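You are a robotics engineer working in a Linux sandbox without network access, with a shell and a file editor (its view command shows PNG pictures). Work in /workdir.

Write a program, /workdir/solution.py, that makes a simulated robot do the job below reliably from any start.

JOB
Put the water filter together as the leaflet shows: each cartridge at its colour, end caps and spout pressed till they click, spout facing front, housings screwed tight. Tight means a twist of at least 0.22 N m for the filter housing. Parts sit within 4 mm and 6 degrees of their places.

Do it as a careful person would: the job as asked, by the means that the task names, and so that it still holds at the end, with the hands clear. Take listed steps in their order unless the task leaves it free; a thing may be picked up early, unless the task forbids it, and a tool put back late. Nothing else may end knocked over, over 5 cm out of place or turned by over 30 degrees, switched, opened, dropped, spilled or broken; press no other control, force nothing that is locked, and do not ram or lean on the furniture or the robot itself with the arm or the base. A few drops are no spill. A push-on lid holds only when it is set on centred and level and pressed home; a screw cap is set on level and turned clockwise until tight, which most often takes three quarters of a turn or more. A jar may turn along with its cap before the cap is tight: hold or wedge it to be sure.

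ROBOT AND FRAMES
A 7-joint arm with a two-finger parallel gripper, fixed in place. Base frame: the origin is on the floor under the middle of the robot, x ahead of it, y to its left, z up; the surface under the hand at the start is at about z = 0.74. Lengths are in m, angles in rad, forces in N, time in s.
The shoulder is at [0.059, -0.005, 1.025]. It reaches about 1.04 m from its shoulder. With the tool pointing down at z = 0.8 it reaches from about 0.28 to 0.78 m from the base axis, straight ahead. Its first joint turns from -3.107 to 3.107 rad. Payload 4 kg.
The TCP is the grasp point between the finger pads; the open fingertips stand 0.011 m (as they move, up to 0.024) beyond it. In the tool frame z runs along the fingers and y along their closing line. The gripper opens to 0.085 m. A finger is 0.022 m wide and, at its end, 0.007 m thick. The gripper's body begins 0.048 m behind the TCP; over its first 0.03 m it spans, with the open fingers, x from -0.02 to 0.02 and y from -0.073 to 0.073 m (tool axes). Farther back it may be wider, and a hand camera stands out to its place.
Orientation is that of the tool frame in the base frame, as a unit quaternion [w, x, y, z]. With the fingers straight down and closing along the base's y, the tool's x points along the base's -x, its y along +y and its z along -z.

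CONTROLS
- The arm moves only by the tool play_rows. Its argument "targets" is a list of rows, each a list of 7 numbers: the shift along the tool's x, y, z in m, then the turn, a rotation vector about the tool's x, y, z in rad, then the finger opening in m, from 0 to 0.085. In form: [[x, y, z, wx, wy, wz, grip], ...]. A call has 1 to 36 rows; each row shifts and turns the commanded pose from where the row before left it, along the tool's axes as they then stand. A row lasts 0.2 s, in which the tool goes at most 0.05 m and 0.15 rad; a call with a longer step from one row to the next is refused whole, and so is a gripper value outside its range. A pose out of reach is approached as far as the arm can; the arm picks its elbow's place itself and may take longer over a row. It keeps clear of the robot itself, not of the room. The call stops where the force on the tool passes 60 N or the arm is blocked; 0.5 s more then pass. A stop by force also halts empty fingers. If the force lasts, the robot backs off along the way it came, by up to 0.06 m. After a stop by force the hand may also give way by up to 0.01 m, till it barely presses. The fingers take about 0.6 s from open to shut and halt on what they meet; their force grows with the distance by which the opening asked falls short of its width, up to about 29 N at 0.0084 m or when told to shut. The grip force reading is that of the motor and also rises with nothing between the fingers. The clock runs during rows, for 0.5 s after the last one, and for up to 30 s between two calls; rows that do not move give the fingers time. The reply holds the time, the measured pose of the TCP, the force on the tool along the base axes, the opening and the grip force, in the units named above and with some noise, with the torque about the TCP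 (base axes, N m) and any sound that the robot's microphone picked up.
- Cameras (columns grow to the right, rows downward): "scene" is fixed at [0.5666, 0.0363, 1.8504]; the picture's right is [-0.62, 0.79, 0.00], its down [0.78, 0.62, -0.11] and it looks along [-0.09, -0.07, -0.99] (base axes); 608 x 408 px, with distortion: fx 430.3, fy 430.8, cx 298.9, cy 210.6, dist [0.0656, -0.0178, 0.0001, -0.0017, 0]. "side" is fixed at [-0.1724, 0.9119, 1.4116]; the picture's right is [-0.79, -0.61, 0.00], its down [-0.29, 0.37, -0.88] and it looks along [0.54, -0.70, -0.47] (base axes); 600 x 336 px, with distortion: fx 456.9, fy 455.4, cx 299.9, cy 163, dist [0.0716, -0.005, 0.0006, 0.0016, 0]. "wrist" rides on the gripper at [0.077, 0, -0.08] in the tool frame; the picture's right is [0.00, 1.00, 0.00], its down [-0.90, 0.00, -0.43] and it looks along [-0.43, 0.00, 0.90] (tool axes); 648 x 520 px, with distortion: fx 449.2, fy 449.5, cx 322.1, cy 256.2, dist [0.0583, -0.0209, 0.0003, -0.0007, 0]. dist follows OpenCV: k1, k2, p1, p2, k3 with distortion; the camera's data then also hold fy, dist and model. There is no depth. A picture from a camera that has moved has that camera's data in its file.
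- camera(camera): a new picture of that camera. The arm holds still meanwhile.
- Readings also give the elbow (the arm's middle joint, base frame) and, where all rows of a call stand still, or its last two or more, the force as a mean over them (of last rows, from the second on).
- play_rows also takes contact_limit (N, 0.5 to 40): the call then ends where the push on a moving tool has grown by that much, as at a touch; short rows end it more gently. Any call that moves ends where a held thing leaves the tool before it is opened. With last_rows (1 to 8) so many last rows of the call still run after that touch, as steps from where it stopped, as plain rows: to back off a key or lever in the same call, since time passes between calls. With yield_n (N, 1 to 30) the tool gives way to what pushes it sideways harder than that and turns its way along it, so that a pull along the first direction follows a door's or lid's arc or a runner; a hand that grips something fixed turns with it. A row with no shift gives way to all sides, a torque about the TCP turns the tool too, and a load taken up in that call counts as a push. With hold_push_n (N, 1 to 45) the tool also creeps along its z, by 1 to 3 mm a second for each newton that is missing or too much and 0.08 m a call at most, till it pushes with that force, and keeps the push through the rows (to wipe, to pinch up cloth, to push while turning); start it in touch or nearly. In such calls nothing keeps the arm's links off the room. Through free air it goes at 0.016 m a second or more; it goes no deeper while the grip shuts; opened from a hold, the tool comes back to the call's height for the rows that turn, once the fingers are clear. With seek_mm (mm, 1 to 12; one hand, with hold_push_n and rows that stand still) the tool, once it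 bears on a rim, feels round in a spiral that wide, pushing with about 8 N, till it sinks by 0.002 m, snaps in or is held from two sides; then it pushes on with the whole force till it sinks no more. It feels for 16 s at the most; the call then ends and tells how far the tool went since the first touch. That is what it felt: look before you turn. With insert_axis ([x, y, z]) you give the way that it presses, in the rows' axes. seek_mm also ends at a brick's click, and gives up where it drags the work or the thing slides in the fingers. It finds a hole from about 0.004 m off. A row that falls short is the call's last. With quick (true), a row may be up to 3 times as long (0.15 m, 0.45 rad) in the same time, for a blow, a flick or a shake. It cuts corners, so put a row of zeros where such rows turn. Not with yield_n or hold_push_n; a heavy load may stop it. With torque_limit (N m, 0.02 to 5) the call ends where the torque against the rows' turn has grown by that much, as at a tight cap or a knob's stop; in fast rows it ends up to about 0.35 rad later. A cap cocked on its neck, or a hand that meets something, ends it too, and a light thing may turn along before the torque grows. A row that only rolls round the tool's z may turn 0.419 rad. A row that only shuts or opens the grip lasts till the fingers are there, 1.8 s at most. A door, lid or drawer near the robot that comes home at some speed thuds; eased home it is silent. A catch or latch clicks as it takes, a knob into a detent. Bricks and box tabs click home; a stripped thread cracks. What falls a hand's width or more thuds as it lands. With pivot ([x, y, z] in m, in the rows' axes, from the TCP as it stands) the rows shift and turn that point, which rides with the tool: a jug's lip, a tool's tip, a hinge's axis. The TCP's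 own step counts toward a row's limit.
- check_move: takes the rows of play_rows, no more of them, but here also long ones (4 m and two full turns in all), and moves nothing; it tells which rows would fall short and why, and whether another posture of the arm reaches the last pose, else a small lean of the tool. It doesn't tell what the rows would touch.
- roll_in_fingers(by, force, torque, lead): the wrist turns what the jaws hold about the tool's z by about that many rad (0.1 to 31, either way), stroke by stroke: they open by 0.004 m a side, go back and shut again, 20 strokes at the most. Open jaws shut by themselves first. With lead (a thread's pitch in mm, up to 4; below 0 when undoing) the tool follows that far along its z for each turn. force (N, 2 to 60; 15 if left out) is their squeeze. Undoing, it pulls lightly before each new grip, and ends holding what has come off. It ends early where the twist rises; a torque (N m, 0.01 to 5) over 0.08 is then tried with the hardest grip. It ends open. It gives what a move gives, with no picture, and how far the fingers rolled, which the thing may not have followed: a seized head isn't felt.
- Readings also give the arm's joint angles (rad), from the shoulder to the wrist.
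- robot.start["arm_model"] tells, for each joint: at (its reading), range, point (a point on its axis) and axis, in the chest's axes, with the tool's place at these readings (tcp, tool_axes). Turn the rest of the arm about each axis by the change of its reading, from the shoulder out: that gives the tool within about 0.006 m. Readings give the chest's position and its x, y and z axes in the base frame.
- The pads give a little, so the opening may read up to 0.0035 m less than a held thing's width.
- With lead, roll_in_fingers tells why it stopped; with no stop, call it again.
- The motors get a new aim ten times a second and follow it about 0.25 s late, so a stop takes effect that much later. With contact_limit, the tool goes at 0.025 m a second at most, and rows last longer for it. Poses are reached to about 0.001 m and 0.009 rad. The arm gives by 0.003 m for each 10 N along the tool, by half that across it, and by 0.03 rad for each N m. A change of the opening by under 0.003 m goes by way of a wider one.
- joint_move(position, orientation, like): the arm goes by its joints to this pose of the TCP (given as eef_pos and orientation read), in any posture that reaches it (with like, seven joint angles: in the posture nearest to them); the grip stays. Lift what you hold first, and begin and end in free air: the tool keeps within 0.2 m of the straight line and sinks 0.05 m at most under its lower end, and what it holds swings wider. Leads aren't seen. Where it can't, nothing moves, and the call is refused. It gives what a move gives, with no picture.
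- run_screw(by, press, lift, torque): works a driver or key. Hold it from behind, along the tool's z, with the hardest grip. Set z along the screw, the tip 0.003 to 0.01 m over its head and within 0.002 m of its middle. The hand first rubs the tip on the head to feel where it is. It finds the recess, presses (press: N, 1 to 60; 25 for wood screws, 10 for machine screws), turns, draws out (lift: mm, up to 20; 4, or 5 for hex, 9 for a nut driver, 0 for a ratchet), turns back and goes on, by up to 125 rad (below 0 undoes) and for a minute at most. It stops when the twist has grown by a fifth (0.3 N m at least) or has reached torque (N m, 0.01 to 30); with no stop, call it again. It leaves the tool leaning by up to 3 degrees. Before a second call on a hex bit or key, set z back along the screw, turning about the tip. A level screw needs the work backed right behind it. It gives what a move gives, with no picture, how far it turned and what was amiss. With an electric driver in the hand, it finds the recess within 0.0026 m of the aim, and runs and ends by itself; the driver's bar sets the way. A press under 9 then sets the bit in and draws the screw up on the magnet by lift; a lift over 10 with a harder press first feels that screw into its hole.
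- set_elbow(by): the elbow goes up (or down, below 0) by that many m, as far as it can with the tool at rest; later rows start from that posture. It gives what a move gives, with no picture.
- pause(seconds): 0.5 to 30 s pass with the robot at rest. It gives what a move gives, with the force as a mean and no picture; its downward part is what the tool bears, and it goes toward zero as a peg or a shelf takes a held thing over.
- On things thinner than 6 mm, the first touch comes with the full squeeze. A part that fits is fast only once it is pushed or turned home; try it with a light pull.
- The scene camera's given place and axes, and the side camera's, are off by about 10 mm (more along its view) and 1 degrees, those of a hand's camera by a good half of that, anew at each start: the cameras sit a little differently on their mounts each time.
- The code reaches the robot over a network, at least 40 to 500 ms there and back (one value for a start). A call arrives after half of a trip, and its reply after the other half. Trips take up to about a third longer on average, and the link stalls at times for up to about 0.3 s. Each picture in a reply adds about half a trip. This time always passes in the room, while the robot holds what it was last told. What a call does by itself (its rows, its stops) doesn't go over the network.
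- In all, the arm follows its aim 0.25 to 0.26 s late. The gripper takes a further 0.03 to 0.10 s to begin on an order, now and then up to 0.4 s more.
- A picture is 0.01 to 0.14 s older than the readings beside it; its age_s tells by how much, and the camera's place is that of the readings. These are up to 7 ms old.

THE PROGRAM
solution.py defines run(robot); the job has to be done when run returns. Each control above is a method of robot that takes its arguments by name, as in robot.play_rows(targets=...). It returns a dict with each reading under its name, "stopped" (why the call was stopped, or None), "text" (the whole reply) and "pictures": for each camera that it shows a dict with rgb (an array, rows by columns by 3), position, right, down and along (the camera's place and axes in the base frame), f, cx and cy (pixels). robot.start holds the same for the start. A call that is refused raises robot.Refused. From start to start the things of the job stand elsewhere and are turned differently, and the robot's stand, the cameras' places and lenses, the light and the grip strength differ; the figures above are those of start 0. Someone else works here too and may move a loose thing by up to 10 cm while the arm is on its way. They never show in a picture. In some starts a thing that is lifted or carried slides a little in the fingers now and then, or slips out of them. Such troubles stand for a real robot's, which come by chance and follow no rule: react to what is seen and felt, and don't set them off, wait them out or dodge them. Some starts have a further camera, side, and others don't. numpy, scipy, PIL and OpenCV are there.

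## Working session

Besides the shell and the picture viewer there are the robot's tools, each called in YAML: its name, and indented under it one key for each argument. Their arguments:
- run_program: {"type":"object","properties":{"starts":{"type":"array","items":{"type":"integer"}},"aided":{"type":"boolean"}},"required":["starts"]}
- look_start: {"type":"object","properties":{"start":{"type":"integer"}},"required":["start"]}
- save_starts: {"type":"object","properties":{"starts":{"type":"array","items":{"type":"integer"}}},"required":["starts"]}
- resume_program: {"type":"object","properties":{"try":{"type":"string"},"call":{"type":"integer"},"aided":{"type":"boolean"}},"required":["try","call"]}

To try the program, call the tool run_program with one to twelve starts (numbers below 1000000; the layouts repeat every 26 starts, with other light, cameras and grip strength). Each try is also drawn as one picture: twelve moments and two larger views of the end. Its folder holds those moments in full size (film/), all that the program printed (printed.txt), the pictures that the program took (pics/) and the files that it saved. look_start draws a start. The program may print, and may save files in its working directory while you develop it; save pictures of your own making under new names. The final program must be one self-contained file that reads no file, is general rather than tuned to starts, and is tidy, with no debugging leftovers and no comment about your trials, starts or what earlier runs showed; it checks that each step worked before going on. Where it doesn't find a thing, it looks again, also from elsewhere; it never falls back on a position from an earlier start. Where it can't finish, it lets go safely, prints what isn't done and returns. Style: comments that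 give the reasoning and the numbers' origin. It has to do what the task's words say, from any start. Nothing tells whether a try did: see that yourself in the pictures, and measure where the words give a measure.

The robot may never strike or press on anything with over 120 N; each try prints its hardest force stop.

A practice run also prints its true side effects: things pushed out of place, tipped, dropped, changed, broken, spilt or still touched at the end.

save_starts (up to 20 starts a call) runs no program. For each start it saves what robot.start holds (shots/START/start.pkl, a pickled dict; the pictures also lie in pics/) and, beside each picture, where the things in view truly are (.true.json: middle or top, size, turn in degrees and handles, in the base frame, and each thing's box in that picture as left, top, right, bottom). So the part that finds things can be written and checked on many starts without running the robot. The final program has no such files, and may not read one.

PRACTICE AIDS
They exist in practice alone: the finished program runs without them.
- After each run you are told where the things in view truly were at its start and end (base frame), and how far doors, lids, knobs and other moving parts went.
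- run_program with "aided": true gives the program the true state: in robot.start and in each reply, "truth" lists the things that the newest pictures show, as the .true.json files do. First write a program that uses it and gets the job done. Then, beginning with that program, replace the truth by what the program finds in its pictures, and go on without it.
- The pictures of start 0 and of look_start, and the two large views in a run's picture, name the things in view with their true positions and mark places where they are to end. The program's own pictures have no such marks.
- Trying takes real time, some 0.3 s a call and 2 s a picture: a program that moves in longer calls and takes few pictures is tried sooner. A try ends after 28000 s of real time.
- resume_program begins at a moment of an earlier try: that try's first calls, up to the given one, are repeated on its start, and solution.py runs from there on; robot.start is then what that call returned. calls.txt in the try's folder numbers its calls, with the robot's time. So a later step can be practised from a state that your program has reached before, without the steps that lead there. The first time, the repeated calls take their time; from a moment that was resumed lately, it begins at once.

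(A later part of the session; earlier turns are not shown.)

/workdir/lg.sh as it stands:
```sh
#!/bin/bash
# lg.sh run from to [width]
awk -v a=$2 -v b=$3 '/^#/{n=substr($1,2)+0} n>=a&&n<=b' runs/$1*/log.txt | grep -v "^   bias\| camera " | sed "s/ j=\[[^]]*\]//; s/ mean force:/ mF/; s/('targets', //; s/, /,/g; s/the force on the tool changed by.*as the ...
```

View /workdir/v/b.png

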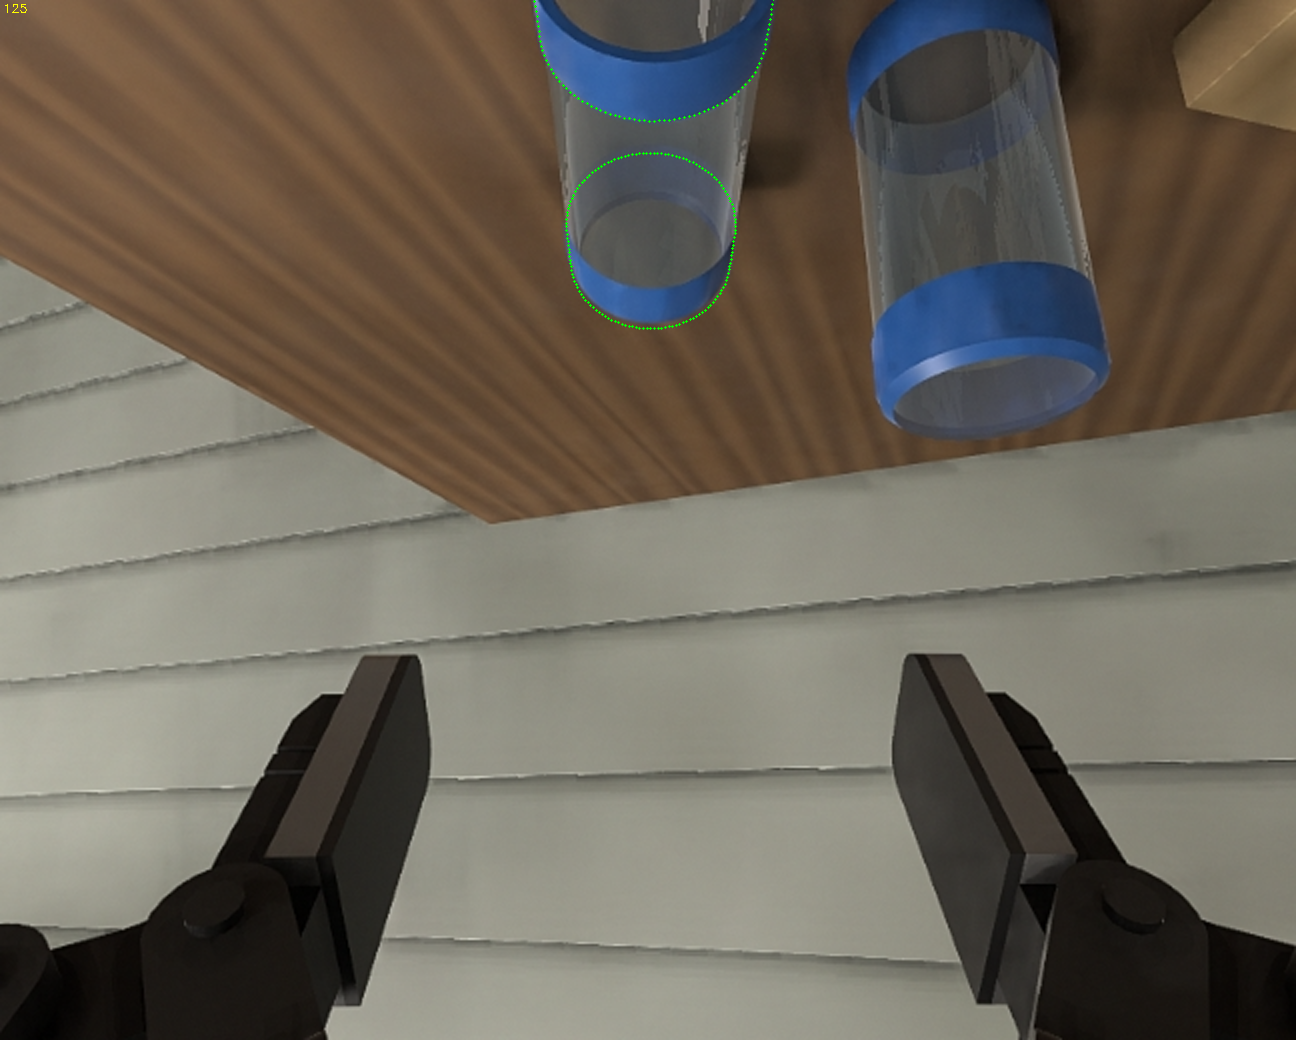

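```bash
cd /workdir && ./lg.sh 026_start5 367 385 190 | grep -v "hold_still<look\|^STOCK" | sed 's/ M=\[[^]]*\]//; s/fit_//g' | cut -c1-170 | head -40;  awk '/^#341 /{f=1} f&&/^TRUTH/{print;n++} n==2{exit}' runs/026_start5/log.txt | grep -o "('housing gasket[^)]*)" 
```

```text
   identify gasket near [483.7,-339.1,742.4]: gasket loose [483.1,-341.0,742.7] L0 (1.1s)
=== checkpoint looked round call 367
   choose_grip gasket loose [483.1,-341.0,742.7] L0 grip=[4.3,2.5,22.7] tilt=15 w=58 (0.8s)
#368 607.3  move<travel<take 2 p=[443.0,-447.4,956.4] F=[-0.4,-0.9,-0.5] w=78.4/0  OFF [-0.1,-0.2,-0.4]
#369 614.3  move<travel<take 31 p=[491.3,-337.2,957.5] F=[0.5,0.5,0.1] w=78.4/0  OFF [1.2,-0.1,0.5]
#370 615.9 set_elbow raise_elbow<travel<take [('by',0.2)] p=[490.9,-337.3,957.3] F=[-0.6,0.1,0.3] w=78.4/0 out of reach,approached as far as the arm can: row 1
   fit 99 in_place<refit red q=1.00 seen=1.00 at=[483.5,-341.0,739.9] d=[0.4,0.0,0.0] r=[0.0,0.0,0.0] 
#373 619.2  move<travel<take 5 p=[491.9,-336.6,881.0] F=[-0.7,-0.5,0.6] w=78.4/0  OFF [0.5,0.4,-0.5]
#374 621.2  move<travel<take 6 p=[490.8,-336.6,776.1] F=[-0.1,2.0,-0.3] w=78.4/0  OFF [-0.6,0.4,-0.4]
   fit 100 in_place<refit red q=0.97 seen=1.00 at=[483.3,-341.1,739.9] d=[-0.2,-0.1,0.0] r=[0.0,0.0,0.0] 
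#377 624.4  feel<take<pick [5),('contact_limit',4)] p=[487.8,-338.9,762.4] F=[0.0,0.2,0.3] w=78.4/0  OFF [-0.0,0.1,-0.3]
#378 625.6  hold_still<set_fingers<grasp 1 p=[488.0,-338.9,762.8] F=[0.6,0.2,-0.2] w=63.3/0 mF [-0.14,-0.13,-0.08] OFF [0.2,0.1,0.1]
#379 627.3  hold_still<set_fingers<grasp 1 p=[488.2,-339.1,763.3] F=[0.5,0.2,3.3] w=56.8/28 mF [0.14,-0.27,2.03] OFF [0.4,-0.1,0.6]
   fit 101 held<grasp red q=0.98 seen=0.76 at=[483.5,-341.5,741.3] d=[-0.1,-0.7,1.4] r=[2.31,2.63,0.0] 
#382 630.8  hold_still<set_fingers<grasp 1 p=[488.7,-338.5,766.0] F=[1.3,0.6,-0.5] w=62.8/0 mF [-0.03,0.44,1.8] OFF [0.9,0.5,3.3]
#383 632.2  hold_still<set_fingers<grasp 1 p=[489.4,-338.6,768.7] F=[-0.5,1.7,5.3] w=4.4/26 mF [-0.33,0.93,3.14] OFF [1.6,0.4,6.0]
#384 634.2  hold_still<set_fingers<grasp 1 p=[489.4,-338.7,768.6] F=[-0.4,0.7,-0.4] w=78.7/0 mF [-0.21,-0.1,0.14] OFF [1.6,0.3,5.9]
>>> gasket green: the fingers closed to 4 mm on the gasket
#385 635.4  hold_still<set_fingers<stand_clear 1 p=[489.3,-338.7,768.6] F=[0.2,0.2,0.5] w=83.6/0 mF [-0.17,0.21,-0.25] OFF [-0.1,0.0,-0.0]
('housing gasket', [0.483, -0.342, 0.742], 180, 56.0)
('housing gasket', [0.49, -0.012, 0.77], 0, -161.0)
('housing gasket', [0.566, -0.056, 0.77], 0, -88.0)
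('housing gasket', [0.501, -0.363, 0.742], 180, 60.0)
('housing gasket', [0.49, -0.012, 0.77], 0, -161.0)
('housing gasket', [0.566, -0.056, 0.77], 0, -88.0)
```

```bash
cd /workdir && ./lg.sh 026_start5 828 885 190 | grep -v "hold_still<look\|^STOCK" | sed 's/fit_//g' | cut -c1-180 | head -64
```

```text
   identify spout near [397.1,-282.8,749.7]: spout loose [395.0,-284.6,748.2] L92 (11.2s)
   choose_grip spout loose [395.0,-284.6,748.2] L92 grip=[-0.0,17.8,22.1] tilt=65 w=20 (0.1s)
#829 1750.3  move<travel<take 25 p=[385.7,-318.5,901.6] F=[-0.3,0.2,-0.2] M=[-0.03,-0.02,0.0] w=33.7/0  OFF [0.8,1.0,-0.1]
   fit 201 in_place<refit chrome q=0.33 seen=0.57 at=[357.5,-347.4,750.6] d=[-0.4,-1.1,0.0] r=[0.0,0.0,0.0] 
#832 1753.8  move<travel<take 6 p=[384.7,-319.5,796.1] F=[1.3,-0.4,0.2] M=[0.0,0.01,-0.01] w=33.7/0  OFF [-0.0,0.6,-1.2]
   fit 202 in_place<refit chrome q=0.20 seen=0.74 at=[350.7,-354.6,750.6] d=[-7.2,-8.3,0.0] r=[0.0,0.0,0.0] 
#835 1756.4  move<travel<take 2 p=[377.6,-327.0,797.6] F=[0.1,0.0,-0.3] M=[-0.01,0.03,-0.01] w=33.7/0  OFF [0.1,1.2,0.4]
   fit 203 in_place<refit chrome q=0.22 seen=0.70 at=[350.3,-355.4,750.6] d=[-0.4,-0.8,0.0] r=[0.0,0.0,0.0] 
#838 1760.9  feel<take<pick [11),('contact_limit',4)] p=[366.9,-337.7,768.4] F=[-0.8,-0.1,0.0] M=[0.0,0.02,-0.03] w=33.7/0  OFF [-0.2,1.0,0.2]
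#839 1761.9  hold_still<set_fingers<grasp 1 p=[367.1,-337.7,768.6] F=[-0.4,-0.1,0.4] M=[0.01,0.01,0.04] w=24.8/0 mF [-0.28,-0.04,-0.21] OFF [0.0,1.0,0.4]
#840 1763.1  hold_still<set_fingers<grasp 1 p=[367.1,-337.7,768.6] F=[-0.1,0.1,-0.2] M=[0.0,0.0,0.01] w=19.9/29 mF [0.1,-0.38,0.22] OFF [0.0,1.0,0.4]
#843 1766.2  move<pick<_pk 5 p=[367.8,-338.1,788.2] F=[0.0,-0.4,-0.8] M=[-0.03,0.07,0.02] w=19.9/29  OFF [0.7,0.6,-0.0]
#844 1768.0  move<travel<sound_spout 4 p=[366.6,-337.7,847.5] F=[0.1,0.3,-0.8] M=[-0.02,0.01,-0.02] w=19.9/28  OFF [-0.6,0.8,-0.7]
#845 1776.0  move<travel<sound_spout 36 p=[626.3,-456.9,847.5] F=[1.3,-0.2,-0.4] M=[0.04,0.02,-0.02] w=19.9/29 
#846 1778.1  move<travel<sound_spout 7 p=[648.2,-461.4,847.3] F=[-0.4,0.3,-1.4] M=[-0.04,0.03,-0.03] w=19.9/28  OFF [0.5,0.3,-0.5]
#847 1781.8 set_elbow raise_elbow<travel<sound_spout [('by',0.2)] p=[647.8,-462.4,847.2] F=[-0.2,-0.7,-0.7] M=[0.04,-0.02,0.0] w=19.9/29 out of reach,approached as far as the arm c
#848 1783.1  move<travel<sound_spout 3 p=[647.6,-462.1,805.6] F=[0.0,0.1,-0.8] M=[0.0,0.0,0.05] w=19.9/28  OFF [-0.1,-0.4,0.1]
#849 1789.7  feel<sound_spout<line_up [34),('contact_limit',2.5)] p=[648.0,-461.9,774.6] F=[0.4,-0.5,0.7] M=[0.01,0.0,-0.02] w=19.9/29 stopped in row 29: TOUCH OFF [0.3,-0.1,0.0]
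#850 1791.0  move<sound_spout<line_up 3 p=[648.0,-461.5,784.9] F=[0.2,-0.7,0.2] M=[0.03,0.02,-0.01] w=19.9/29  OFF [0.3,0.3,0.3]
   swung_spout [0. 0. 0.] (0.4s)
#853 1794.5  move<travel<line_up 4 p=[647.5,-461.4,844.7] F=[0.0,0.9,-0.8] M=[-0.05,0.01,-0.02] w=19.9/29  OFF [-0.2,0.3,0.1]
#854 1796.0  move<travel<line_up 4 p=[613.5,-401.8,845.5] F=[0.6,0.3,-0.4] M=[0.02,0.01,0.0] w=19.9/29  OFF [-0.3,0.6,0.9]
#855 1797.2  move<travel<line_up 2 p=[614.4,-402.5,833.1] F=[0.6,0.3,-1.0] M=[-0.01,0.02,0.01] w=19.9/29  OFF [0.6,-0.1,-0.1]
   check_hold spout False held=[-7.5,-0.0,23.5] L0.5 (0.0s)
   fit 204 base<check_base grey q=0.00 seen=0.00 at=[490.5,-11.3,767.7] d=[0.0,0.0,0.0] r=[0.0,0.0,0.0] 
#858 1804.6  feel<lower<rest_spout [26),('contact_limit',2.5)] p=[613.8,-402.2,800.8] F=[0.5,-0.3,-0.1] M=[0.02,0.01,0.01] w=19.9/29  OFF [0.0,0.1,-1.9]
#859 1807.3  feel<lower<rest_spout [14),('contact_limit',2.5)] p=[614.2,-402.3,794.2] F=[-0.3,0.5,0.9] M=[-0.04,-0.02,0.0] w=19.9/30 stopped in row 10: TOUCH OFF [0.4,-0.0,0.0]
#860 1808.8  feel<lower<rest_spout [7),('contact_limit',2.5)] p=[614.2,-402.2,794.2] F=[-0.8,-0.7,0.2] M=[0.0,0.0,-0.01] w=19.9/28 stopped in row 4: TOUCH OFF [0.4,0.1,0.0]
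#861 1810.2  feel<lower<rest_spout [7),('contact_limit',2.5)] p=[614.2,-402.2,794.2] F=[0.9,0.2,0.5] M=[-0.03,0.02,0.0] w=19.9/29 stopped in row 3: TOUCH OFF [0.4,0.1,0.0]
#862 1811.5  move<lower<rest_spout 3 p=[613.8,-402.0,807.0] F=[-0.6,-0.1,-0.6] M=[0.01,0.01,0.0] w=19.9/29  OFF [0.0,0.3,0.3]
#863 1813.1  feel<lower<rest_spout [4),('contact_limit',2.5)] p=[613.0,-402.5,803.1] F=[-0.1,0.1,-0.9] M=[0.0,-0.04,0.01] w=19.9/29  OFF [0.3,0.2,0.4]
#864 1816.0  feel<lower<rest_spout [14),('contact_limit',2.5)] p=[612.6,-403.0,794.3] F=[-0.5,-0.5,0.5] M=[0.0,0.0,0.01] w=19.9/29 stopped in row 11: TOUCH OFF [-0.1,-0.3,0.0]
#865 1817.5  feel<lower<rest_spout [7),('contact_limit',2.5)] p=[612.6,-403.0,794.3] F=[-0.4,-0.3,0.7] M=[-0.03,-0.01,0.01] w=19.9/29 stopped in row 3: TOUCH OFF [-0.1,-0.3,0.0]
#866 1818.9  feel<lower<rest_spout [7),('contact_limit',2.5)] p=[612.6,-402.9,794.3] F=[0.6,0.4,0.7] M=[-0.07,-0.01,0.01] w=19.9/29 stopped in row 3: TOUCH OFF [-0.1,-0.2,0.0]
#867 1820.3  move<lower<rest_spout 3 p=[613.1,-402.3,806.6] F=[-0.4,-0.3,-2.1] M=[0.01,-0.01,-0.01] w=19.9/29  OFF [0.4,0.4,-0.0]
#868 1821.8  feel<lower<rest_spout [4),('contact_limit',2.5)] p=[613.2,-401.0,802.1] F=[-0.6,-0.2,-1.0] M=[0.02,-0.03,-0.02] w=19.9/29  OFF [-0.1,0.2,-0.6]
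#869 1824.7  feel<lower<rest_spout [14),('contact_limit',2.5)] p=[613.5,-402.1,794.3] F=[0.3,0.4,0.3] M=[-0.03,0.03,0.02] w=19.9/29 stopped in row 10: TOUCH OFF [0.2,-0.9,0.0]
#870 1826.2  feel<lower<rest_spout [7),('contact_limit',2.5)] p=[613.5,-402.1,794.3] F=[0.1,0.4,0.9] M=[-0.03,-0.02,0.02] w=19.9/29 stopped in row 4: TOUCH OFF [0.2,-0.9,0.0]
#871 1827.6  feel<lower<rest_spout [7),('contact_limit',2.5)] p=[613.5,-402.1,794.3] F=[1.4,0.0,0.3] M=[-0.03,-0.04,0.02] w=19.9/29 stopped in row 3: TOUCH OFF [0.2,-0.9,0.0]
#872 1829.0  move<lower<rest_spout 3 p=[613.5,-401.7,806.6] F=[0.2,-0.9,-0.9] M=[0.03,0.0,-0.03] w=19.9/29  OFF [0.2,-0.5,-0.0]
#873 1830.5  feel<lower<rest_spout [4),('contact_limit',2.5)] p=[613.1,-403.8,802.0] F=[-0.4,-0.8,-1.0] M=[0.05,0.0,-0.01] w=19.9/29  OFF [-0.7,-0.4,-0.7]
#874 1833.3  feel<lower<rest_spout [14),('contact_limit',2.5)] p=[613.1,-403.6,794.2] F=[0.6,-0.3,0.5] M=[-0.03,0.01,0.02] w=19.9/28 stopped in row 10: TOUCH OFF [-0.7,-0.2,0.0]
#875 1834.8  feel<lower<rest_spout [7),('contact_limit',2.5)] p=[613.1,-403.6,794.2] F=[-0.8,-0.1,0.7] M=[-0.01,0.01,0.02] w=19.9/28 stopped in row 3: TOUCH OFF [-0.7,-0.2,0.0]
#876 1836.3  feel<lower<rest_spout [7),('contact_limit',2.5)] p=[613.1,-403.6,794.2] F=[0.4,-0.1,0.5] M=[-0.02,-0.04,0.0] w=19.9/29 stopped in row 4: TOUCH OFF [-0.7,-0.2,0.0]
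#877 1837.6  move<lower<rest_spout 3 p=[613.5,-404.0,806.8] F=[-0.4,0.1,-0.7] M=[0.0,0.0,-0.03] w=19.9/29  OFF [-0.3,-0.6,0.1]
#878 1839.4  feel<lower<rest_spout [5),('contact_limit',2.5)] p=[614.3,-400.1,802.5] F=[0.3,0.7,-0.3] M=[0.02,0.02,0.02] w=19.9/29  OFF [-0.2,0.1,-0.2]
#879 1842.4  feel<lower<rest_spout [14),('contact_limit',2.5)] p=[614.4,-400.5,794.2] F=[0.2,0.5,0.2] M=[0.0,0.0,0.03] w=19.9/28 stopped in row 11: TOUCH OFF [-0.1,-0.3,0.0]
#880 1843.9  feel<lower<rest_spout [7),('contact_limit',2.5)] p=[614.4,-400.5,794.2] F=[0.8,0.3,1.0] M=[-0.03,0.02,-0.01] w=19.9/28 stopped in row 4: TOUCH OFF [-0.1,-0.3,0.0]
#881 1845.3  feel<lower<rest_spout [7),('contact_limit',2.5)] p=[614.4,-400.5,794.2] F=[-0.1,0.2,0.3] M=[-0.05,-0.03,0.01] w=19.9/29 stopped in row 3: TOUCH OFF [-0.1,-0.3,0.0]
#882 1846.9  move<lower<rest_spout 3 p=[614.7,-400.7,806.7] F=[1.5,-0.2,-0.1] M=[0.01,0.0,0.02] w=19.9/29  OFF [0.2,-0.5,0.0]
#883 1848.6  feel<lower<rest_spout [5),('contact_limit',2.5)] p=[614.4,-403.5,802.8] F=[0.0,-1.2,-1.7] M=[0.03,-0.01,-0.02] w=19.9/29  OFF [-0.4,-0.3,0.1]
#884 1851.6  feel<lower<rest_spout [14),('contact_limit',2.5)] p=[614.8,-403.6,794.1] F=[0.1,0.4,0.4] M=[-0.02,0.0,-0.02] w=19.9/28 stopped in row 11: TOUCH OFF [0.0,-0.4,-0.0]
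#885 1853.1  feel<lower<rest_spout [7),('contact_limit',2.5)] p=[614.8,-403.6,794.1] F=[0.9,-0.1,0.5] M=[-0.06,-0.03,-0.01] w=19.9/29 stopped in row 3: TOUCH OFF [0.0,-0.4,-0.0]
```

```bash
cd /workdir; ./build.sh; wc -l src/*; cat src/a_geo.py src/b_parts.py
```

```text
   132 src/a_geo.py
   127 src/b_parts.py
   428 src/c_see.py
   247 src/d_room.py
   136 src/e_arm.py
   358 src/f_bench.py
   155 src/g_find.py
   411 src/h_handle.py
   205 src/i_steps.py
  2199 total
"""Put the three-stage water filter together in the leaflet's order.

Gaskets round the necks, cartridges into the sockets at their colours, end caps on the
cartridges, housings screwed over them, and last the spout, facing the labelled side.

The fits leave about a millimetre of play, so all finding is done with the hand camera:
its mount is first calibrated on the filter base, and then the known outline of each part
is fitted to the pictures, before it is gripped, in the fingers, and once it is in place.
Lengths are in m, angles in rad, forces in N; a pose is a 4 x 4 matrix.
"""
import re
from contextlib import suppress
from dataclasses import dataclass
from functools import lru_cache
from itertools import takewhile
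from typing import NamedTuple

import cv2
import numpy as np
from scipy import ndimage
from scipy.optimize import least_squares
from scipy.spatial.transform import Rotation

DEG = np.pi / 180
UP = np.array([0.0, 0.0, 1.0])


class Trouble(Exception):
    """A step did not work out; the text says what was seen or felt."""


# ---------------------------------------------------------------- geometry

def rot(vector):
    return Rotation.from_rotvec(vector).as_matrix()


def rotvec(matrix):
    return Rotation.from_matrix(matrix).as_rotvec()


def rot_z(angle):
    c, s = np.cos(angle), np.sin(angle)
    return np.array([[c, -s, 0], [s, c, 0], [0, 0, 1.0]])


def pose(place=(0, 0, 0), axes=None):
    result = np.eye(4)
    result[:3, 3] = place
    if axes is not None:
        result[:3, :3] = axes
    return result


def inverse(frame):
    return pose(-frame[:3, :3].T @ frame[:3, 3], frame[:3, :3].T)


def carry(frame, points):
    """Points given in a frame, in the coordinates that the frame is given in."""
    return np.asarray(points) @ frame[:3, :3].T + frame[:3, 3]


def raised(frame, height):
    return pose(UP * height) @ frame


def turned(frame, point, turn):
    """A frame turned by a rotation vector about one of its own points, both in its own axes."""
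    return frame @ pose(point, rot(turn)) @ pose(-np.asarray(point))


def turn_onto(a, b):
    """The least turn that takes one direction onto another."""
    axis = np.cross(a, b)
    return rot(unit(axis) * np.arctan2(np.linalg.norm(axis), a @ b))


def heading(vector):
    return np.arctan2(vector[1], vector[0])


def lean(frame):
    """Angle between a frame's z and the vertical."""
    return np.arccos(np.clip(frame[2, 2], -1, 1))


def apart(a, b):
    """Level distance between two poses."""
    return np.linalg.norm(a[:2, 3] - b[:2, 3])


def separation(a, b):
    """Distance and angle between two poses."""
    return np.linalg.norm((b - a)[:3, 3]), np.linalg.norm(rotvec(a[:3, :3].T @ b[:3, :3]))


def unit(v):
    return v / np.maximum(np.linalg.norm(v, axis=-1, keepdims=True), 1e-12)


def wrap(angle):
    return (angle + np.pi) % (2 * np.pi) - np.pi


def ramp(x, zero, one):
    return np.clip((x - zero) / (one - zero), 0, 1)


def rings(profile, count=48):
    """Points of a turned shape, from its (radius, height) corners."""
    turn = np.arange(count) * 2 * np.pi / count
    return np.vstack([np.c_[r * np.cos(turn), r * np.sin(turn), np.full(count, z)] for r, z in profile])


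def lattice(xs, ys, zs):
    return np.stack(np.meshgrid(xs, ys, zs, indexing="ij"), -1).reshape(-1, 3).astype(float)


def rounded_box(xs, ys, zs, radius):
    """Points along the edges of a box, about 20 mm apart."""
    inward, count = np.array([1, -1]), 2 + int(np.ptp(xs) / 0.02)
    return np.vstack([border(*(xs + x * inward), *(ys + y * inward), level, count)
                      for x, y, z in radius * (1 - unit(lattice([0, 1, 2], [0, 1, 2], [0, 1, 2])[1:]))
                      for level in zs + z * inward])


def border(x0, x1, y0, y1, z, count):
    """Points along the four sides of a level rectangle."""
    return np.vstack([lattice(np.linspace(x0, x1, count), [y0, y1], [z]),
                      lattice([x0, x1], np.linspace(y0, y1, count)[1:-1], [z])])


# ---------------------------------------------------------------- the parts and the hand
# Sizes are the parts' own, measured on close pictures from several sides.

TABLE = 0.74                    # nominal; the calibration on the base measures it anew

# The base's frame lies on its top face at the middle socket: x towards the spout's port,
# and the labelled front towards -y.
PLATE_X, PLATE_Y, PLATE_THICK = (-0.138, 0.182), (-0.06, 0.06), 0.028
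PLATE_ROUND = 0.0043            # the radius of its edges
SOCKET_X = {"white": -0.088, "black": 0.0, "green": 0.088}
NECK_RADIUS, NECK_HEIGHT = 0.023, 0.018
PORT_X, PORT_RADIUS, PORT_HEIGHT = 0.154, 0.012, 0.016
LABEL_Y, LABEL_HALF = -0.0445, (0.0274, 0.0084)
THREAD_START, THREAD_PITCH = 0.0138, 0.003      # a housing set on its neck stands this high
DRAIN_RADIUS = 0.006            # the dark hole in each socket's floor

# The spout's frame lies under its collar, with the bow towards +x.
PEG_RADIUS, PEG_LENGTH, COLLAR_RADIUS, COLLAR_HEIGHT = 0.006, 0.018, 0.010, 0.028
TUBE_RADIUS, BOW_RADIUS, BOW_LEVEL, NOZZLE_LEVEL = 0.005, 0.030, 0.118, 0.102
BLOCK_X, BLOCK_Y, BLOCK_HEIGHT = (-0.03, 0.06), (-0.035, 0.035), 0.0235     # about its hole
LEAN_IN_BLOCK, LEAN_IN_PORT = 1.5 * DEG, 5 * DEG      # the bow's weight tips it as far as the peg's play allows

REST_HALF, REST_BOARD, REST_HEIGHT, REST_PITCH = (0.125, 0.035), 0.006, 0.016, 0.085
RAILS_HALF = 0.019              # each gasket lies on two rails that run across the rest
CARTRIDGE_BODY, CAP_BORE = 0.085, 0.0083
HOUSING_FOOT = ((0.0277, 0), (0.0276, 0.013))      # clear plastic joins this band to the top one
NIPPLE = ((0.008, CARTRIDGE_BODY), (0.008, 0.0905), (0.0067, 0.0926))

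# The leaflet is an A3 sheet that leans back from its lower edge, towards +x, over a foot.
SHEET_HALF, SHEET_BACK, SHEET_HEIGHT, SHEET_FOOT = 0.21, 0.134, 0.265, 0.193


@dataclass(frozen=True, eq=False)
class Kind:
    """A sort of part. Its frame lies at the middle of its foot, z along its axis."""
    name: str
    colour: str
    radius: float
    height: float
    profile: tuple              # what has that colour, as (radius, height) corners
    grip_width: float
    grip_level: float           # the height on the axis that is gripped ...
    grip_inset: float           # ... by the spot this far behind the fingertips
    tip_floor: float            # the fingertips stay above this height on the part
    side_holds: tuple           # where it can be taken once it has fallen over, as (height, width)


def cartridge(colour):
    body = ((0.016, 0), (0.0181, 0.002), (0.0181, 0.0835), (0.0171, CARTRIDGE_BODY))
    return Kind(colour + " cartridge", colour, 0.018, 0.093, body, 0.036, 0.067, 0.017, 0.002,
                ((0.045, 0.036), (0.068, 0.036), (0.022, 0.036)))


GASKET = Kind("gasket", "red", 0.029, 0.005,
              ((0.0282, -0.0003), (0.0288, 0.0005), (0.0288, 0.0052), (0.0282, 0.0055)),
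              0.058, -0.005, 0.0, -0.005, ((0.0025, 0.058),))
CARTRIDGES = {colour: cartridge(colour) for colour in SOCKET_X}
CAP = Kind("end cap", "yellow", 0.014, 0.014, ((0.0141, 0), (0.0141, 0.0115), (0.0122, 0.014)),
           0.028, 0.005, 0.003, 0.002, ((0.006, 0.028),))
HOUSING = Kind("housing", "blue", 0.028, 0.110,
               ((0.0273, 0.0871), (0.0273, 0.1062), (0.0242, 0.110)),
               0.0545, 0.098, 0.012, 0.002, ((0.055, 0.053), (0.097, 0.0545), (0.025, 0.053)))
SPOUT = Kind("spout", "chrome", COLLAR_RADIUS, BOW_LEVEL + BOW_RADIUS + TUBE_RADIUS,
             ((COLLAR_RADIUS, 0), (COLLAR_RADIUS, COLLAR_HEIGHT - 0.001), (COLLAR_RADIUS - 0.001, COLLAR_HEIGHT)),
             0.009, 0.141, 0.017, 0.002, ((0.016, 0.02), (0.07, 0.009)))


def bow(turns):
    """Points on the middle line of the spout's bow; the turn runs from the stem (0) to the nozzle (pi)."""
    turns = np.asarray(turns)
    return np.c_[BOW_RADIUS * (1 - np.cos(turns)), 0 * turns, BOW_LEVEL + BOW_RADIUS * np.sin(turns)]


def spout_line(step):
    """The middle line of the spout's tube, from the collar to the nozzle."""
    return np.vstack([lattice([0], [0], np.arange(COLLAR_HEIGHT + 0.004, BOW_LEVEL, step)),
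                      bow(np.arange(0, np.pi, step / BOW_RADIUS)),
                      lattice([2 * BOW_RADIUS], [0], np.arange(BOW_LEVEL, NOZZLE_LEVEL, -step))])


def middle(kind):
    """About where a part's centre of mass lies."""
    return np.array([0.017, 0, 0.07] if kind is SPOUT else [0, 0, kind.profile[-1][1] / 2])


@lru_cache(maxsize=None)
def skin(kind):
    """A few points on a part's surface, for working out clearances."""
    if kind is SPOUT:
        return np.vstack([rings([(COLLAR_RADIUS, z) for z in (0, COLLAR_HEIGHT)], 8), [[0, 0, -PEG_LENGTH]], spout_line(0.014)])
    return rings([(kind.radius, z) for z in np.linspace(0, kind.height, 2 + int(kind.height / 0.03))], 12)


# The hand camera's nominal seat in the tool frame; its axes are right, down and along.
CAMERA = pose([0.077, 0, -0.08], np.array([[0, 1, 0], [-0.90273, 0, -0.43020], [-0.43020, 0, 0.90273]]).T)
OPEN, PAD_HALF = 0.085, 0.011


def fingertip(opening):
    """How far the fingertips stand beyond the TCP: they swing on links (touched off on the table)."""
    return np.interp(opening, [0, 0.028, 0.04, 0.056, 0.07, OPEN], [0.0239, 0.0236, 0.0224, 0.0198, 0.0162, 0.0108])


def finger_pieces(opening):
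    """The fingers as convex pieces in the tool frame: (half width in x, corners in y and z)."""
    y, tip = opening / 2, fingertip(opening)
    one = [(PAD_HALF, [(y, tip), (y + 0.0075, tip), (y + 0.0075, tip - 0.04), (y, tip - 0.04)]),
           (PAD_HALF, [(y + 0.0075, tip - 0.007), (y + 0.013, tip - 0.012), (y + 0.014, tip - 0.04), (y + 0.0075, tip - 0.04)]),
           (0.02, [(y, tip - 0.042), (y + 0.014, tip - 0.04), (y + 0.031, tip - 0.05), (0.074, -0.08), (0.06, -0.11), (0, -0.11)])]
    return [(half, np.array(corners) * [side, 1]) for side in (1, -1) for half, corners in one]


@lru_cache(maxsize=64)
def hand_skin(opening):
    """Points on the hand, its camera and the wrist, in the tool frame."""
    points = []
    for half, corners in finger_pieces(opening):
        for a, b in zip(corners, np.roll(corners, -1, 0)):
            for y, z in np.linspace(a, b, 1 + int(np.linalg.norm(b - a) / 0.015), endpoint=False):
                points += [(x, y, z) for x in (-half, 0, half)]
    wrist = rings([(0.047, z) for z in np.linspace(-0.33, -0.085, 8)], 10)
    camera = lattice([0.04, 0.06, 0.08, 0.102], [-0.026, 0, 0.026], [-0.115, -0.068])
    wrist_camera = lattice([0.06, 0.095], [-0.05, -0.017, 0.017, 0.05], [-0.19, -0.14])
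    palm = lattice([-0.02, 0, 0.02], [-0.015, 0, 0.015], [-0.048])
    return np.vstack([points, palm, wrist, camera, wrist_camera])
```

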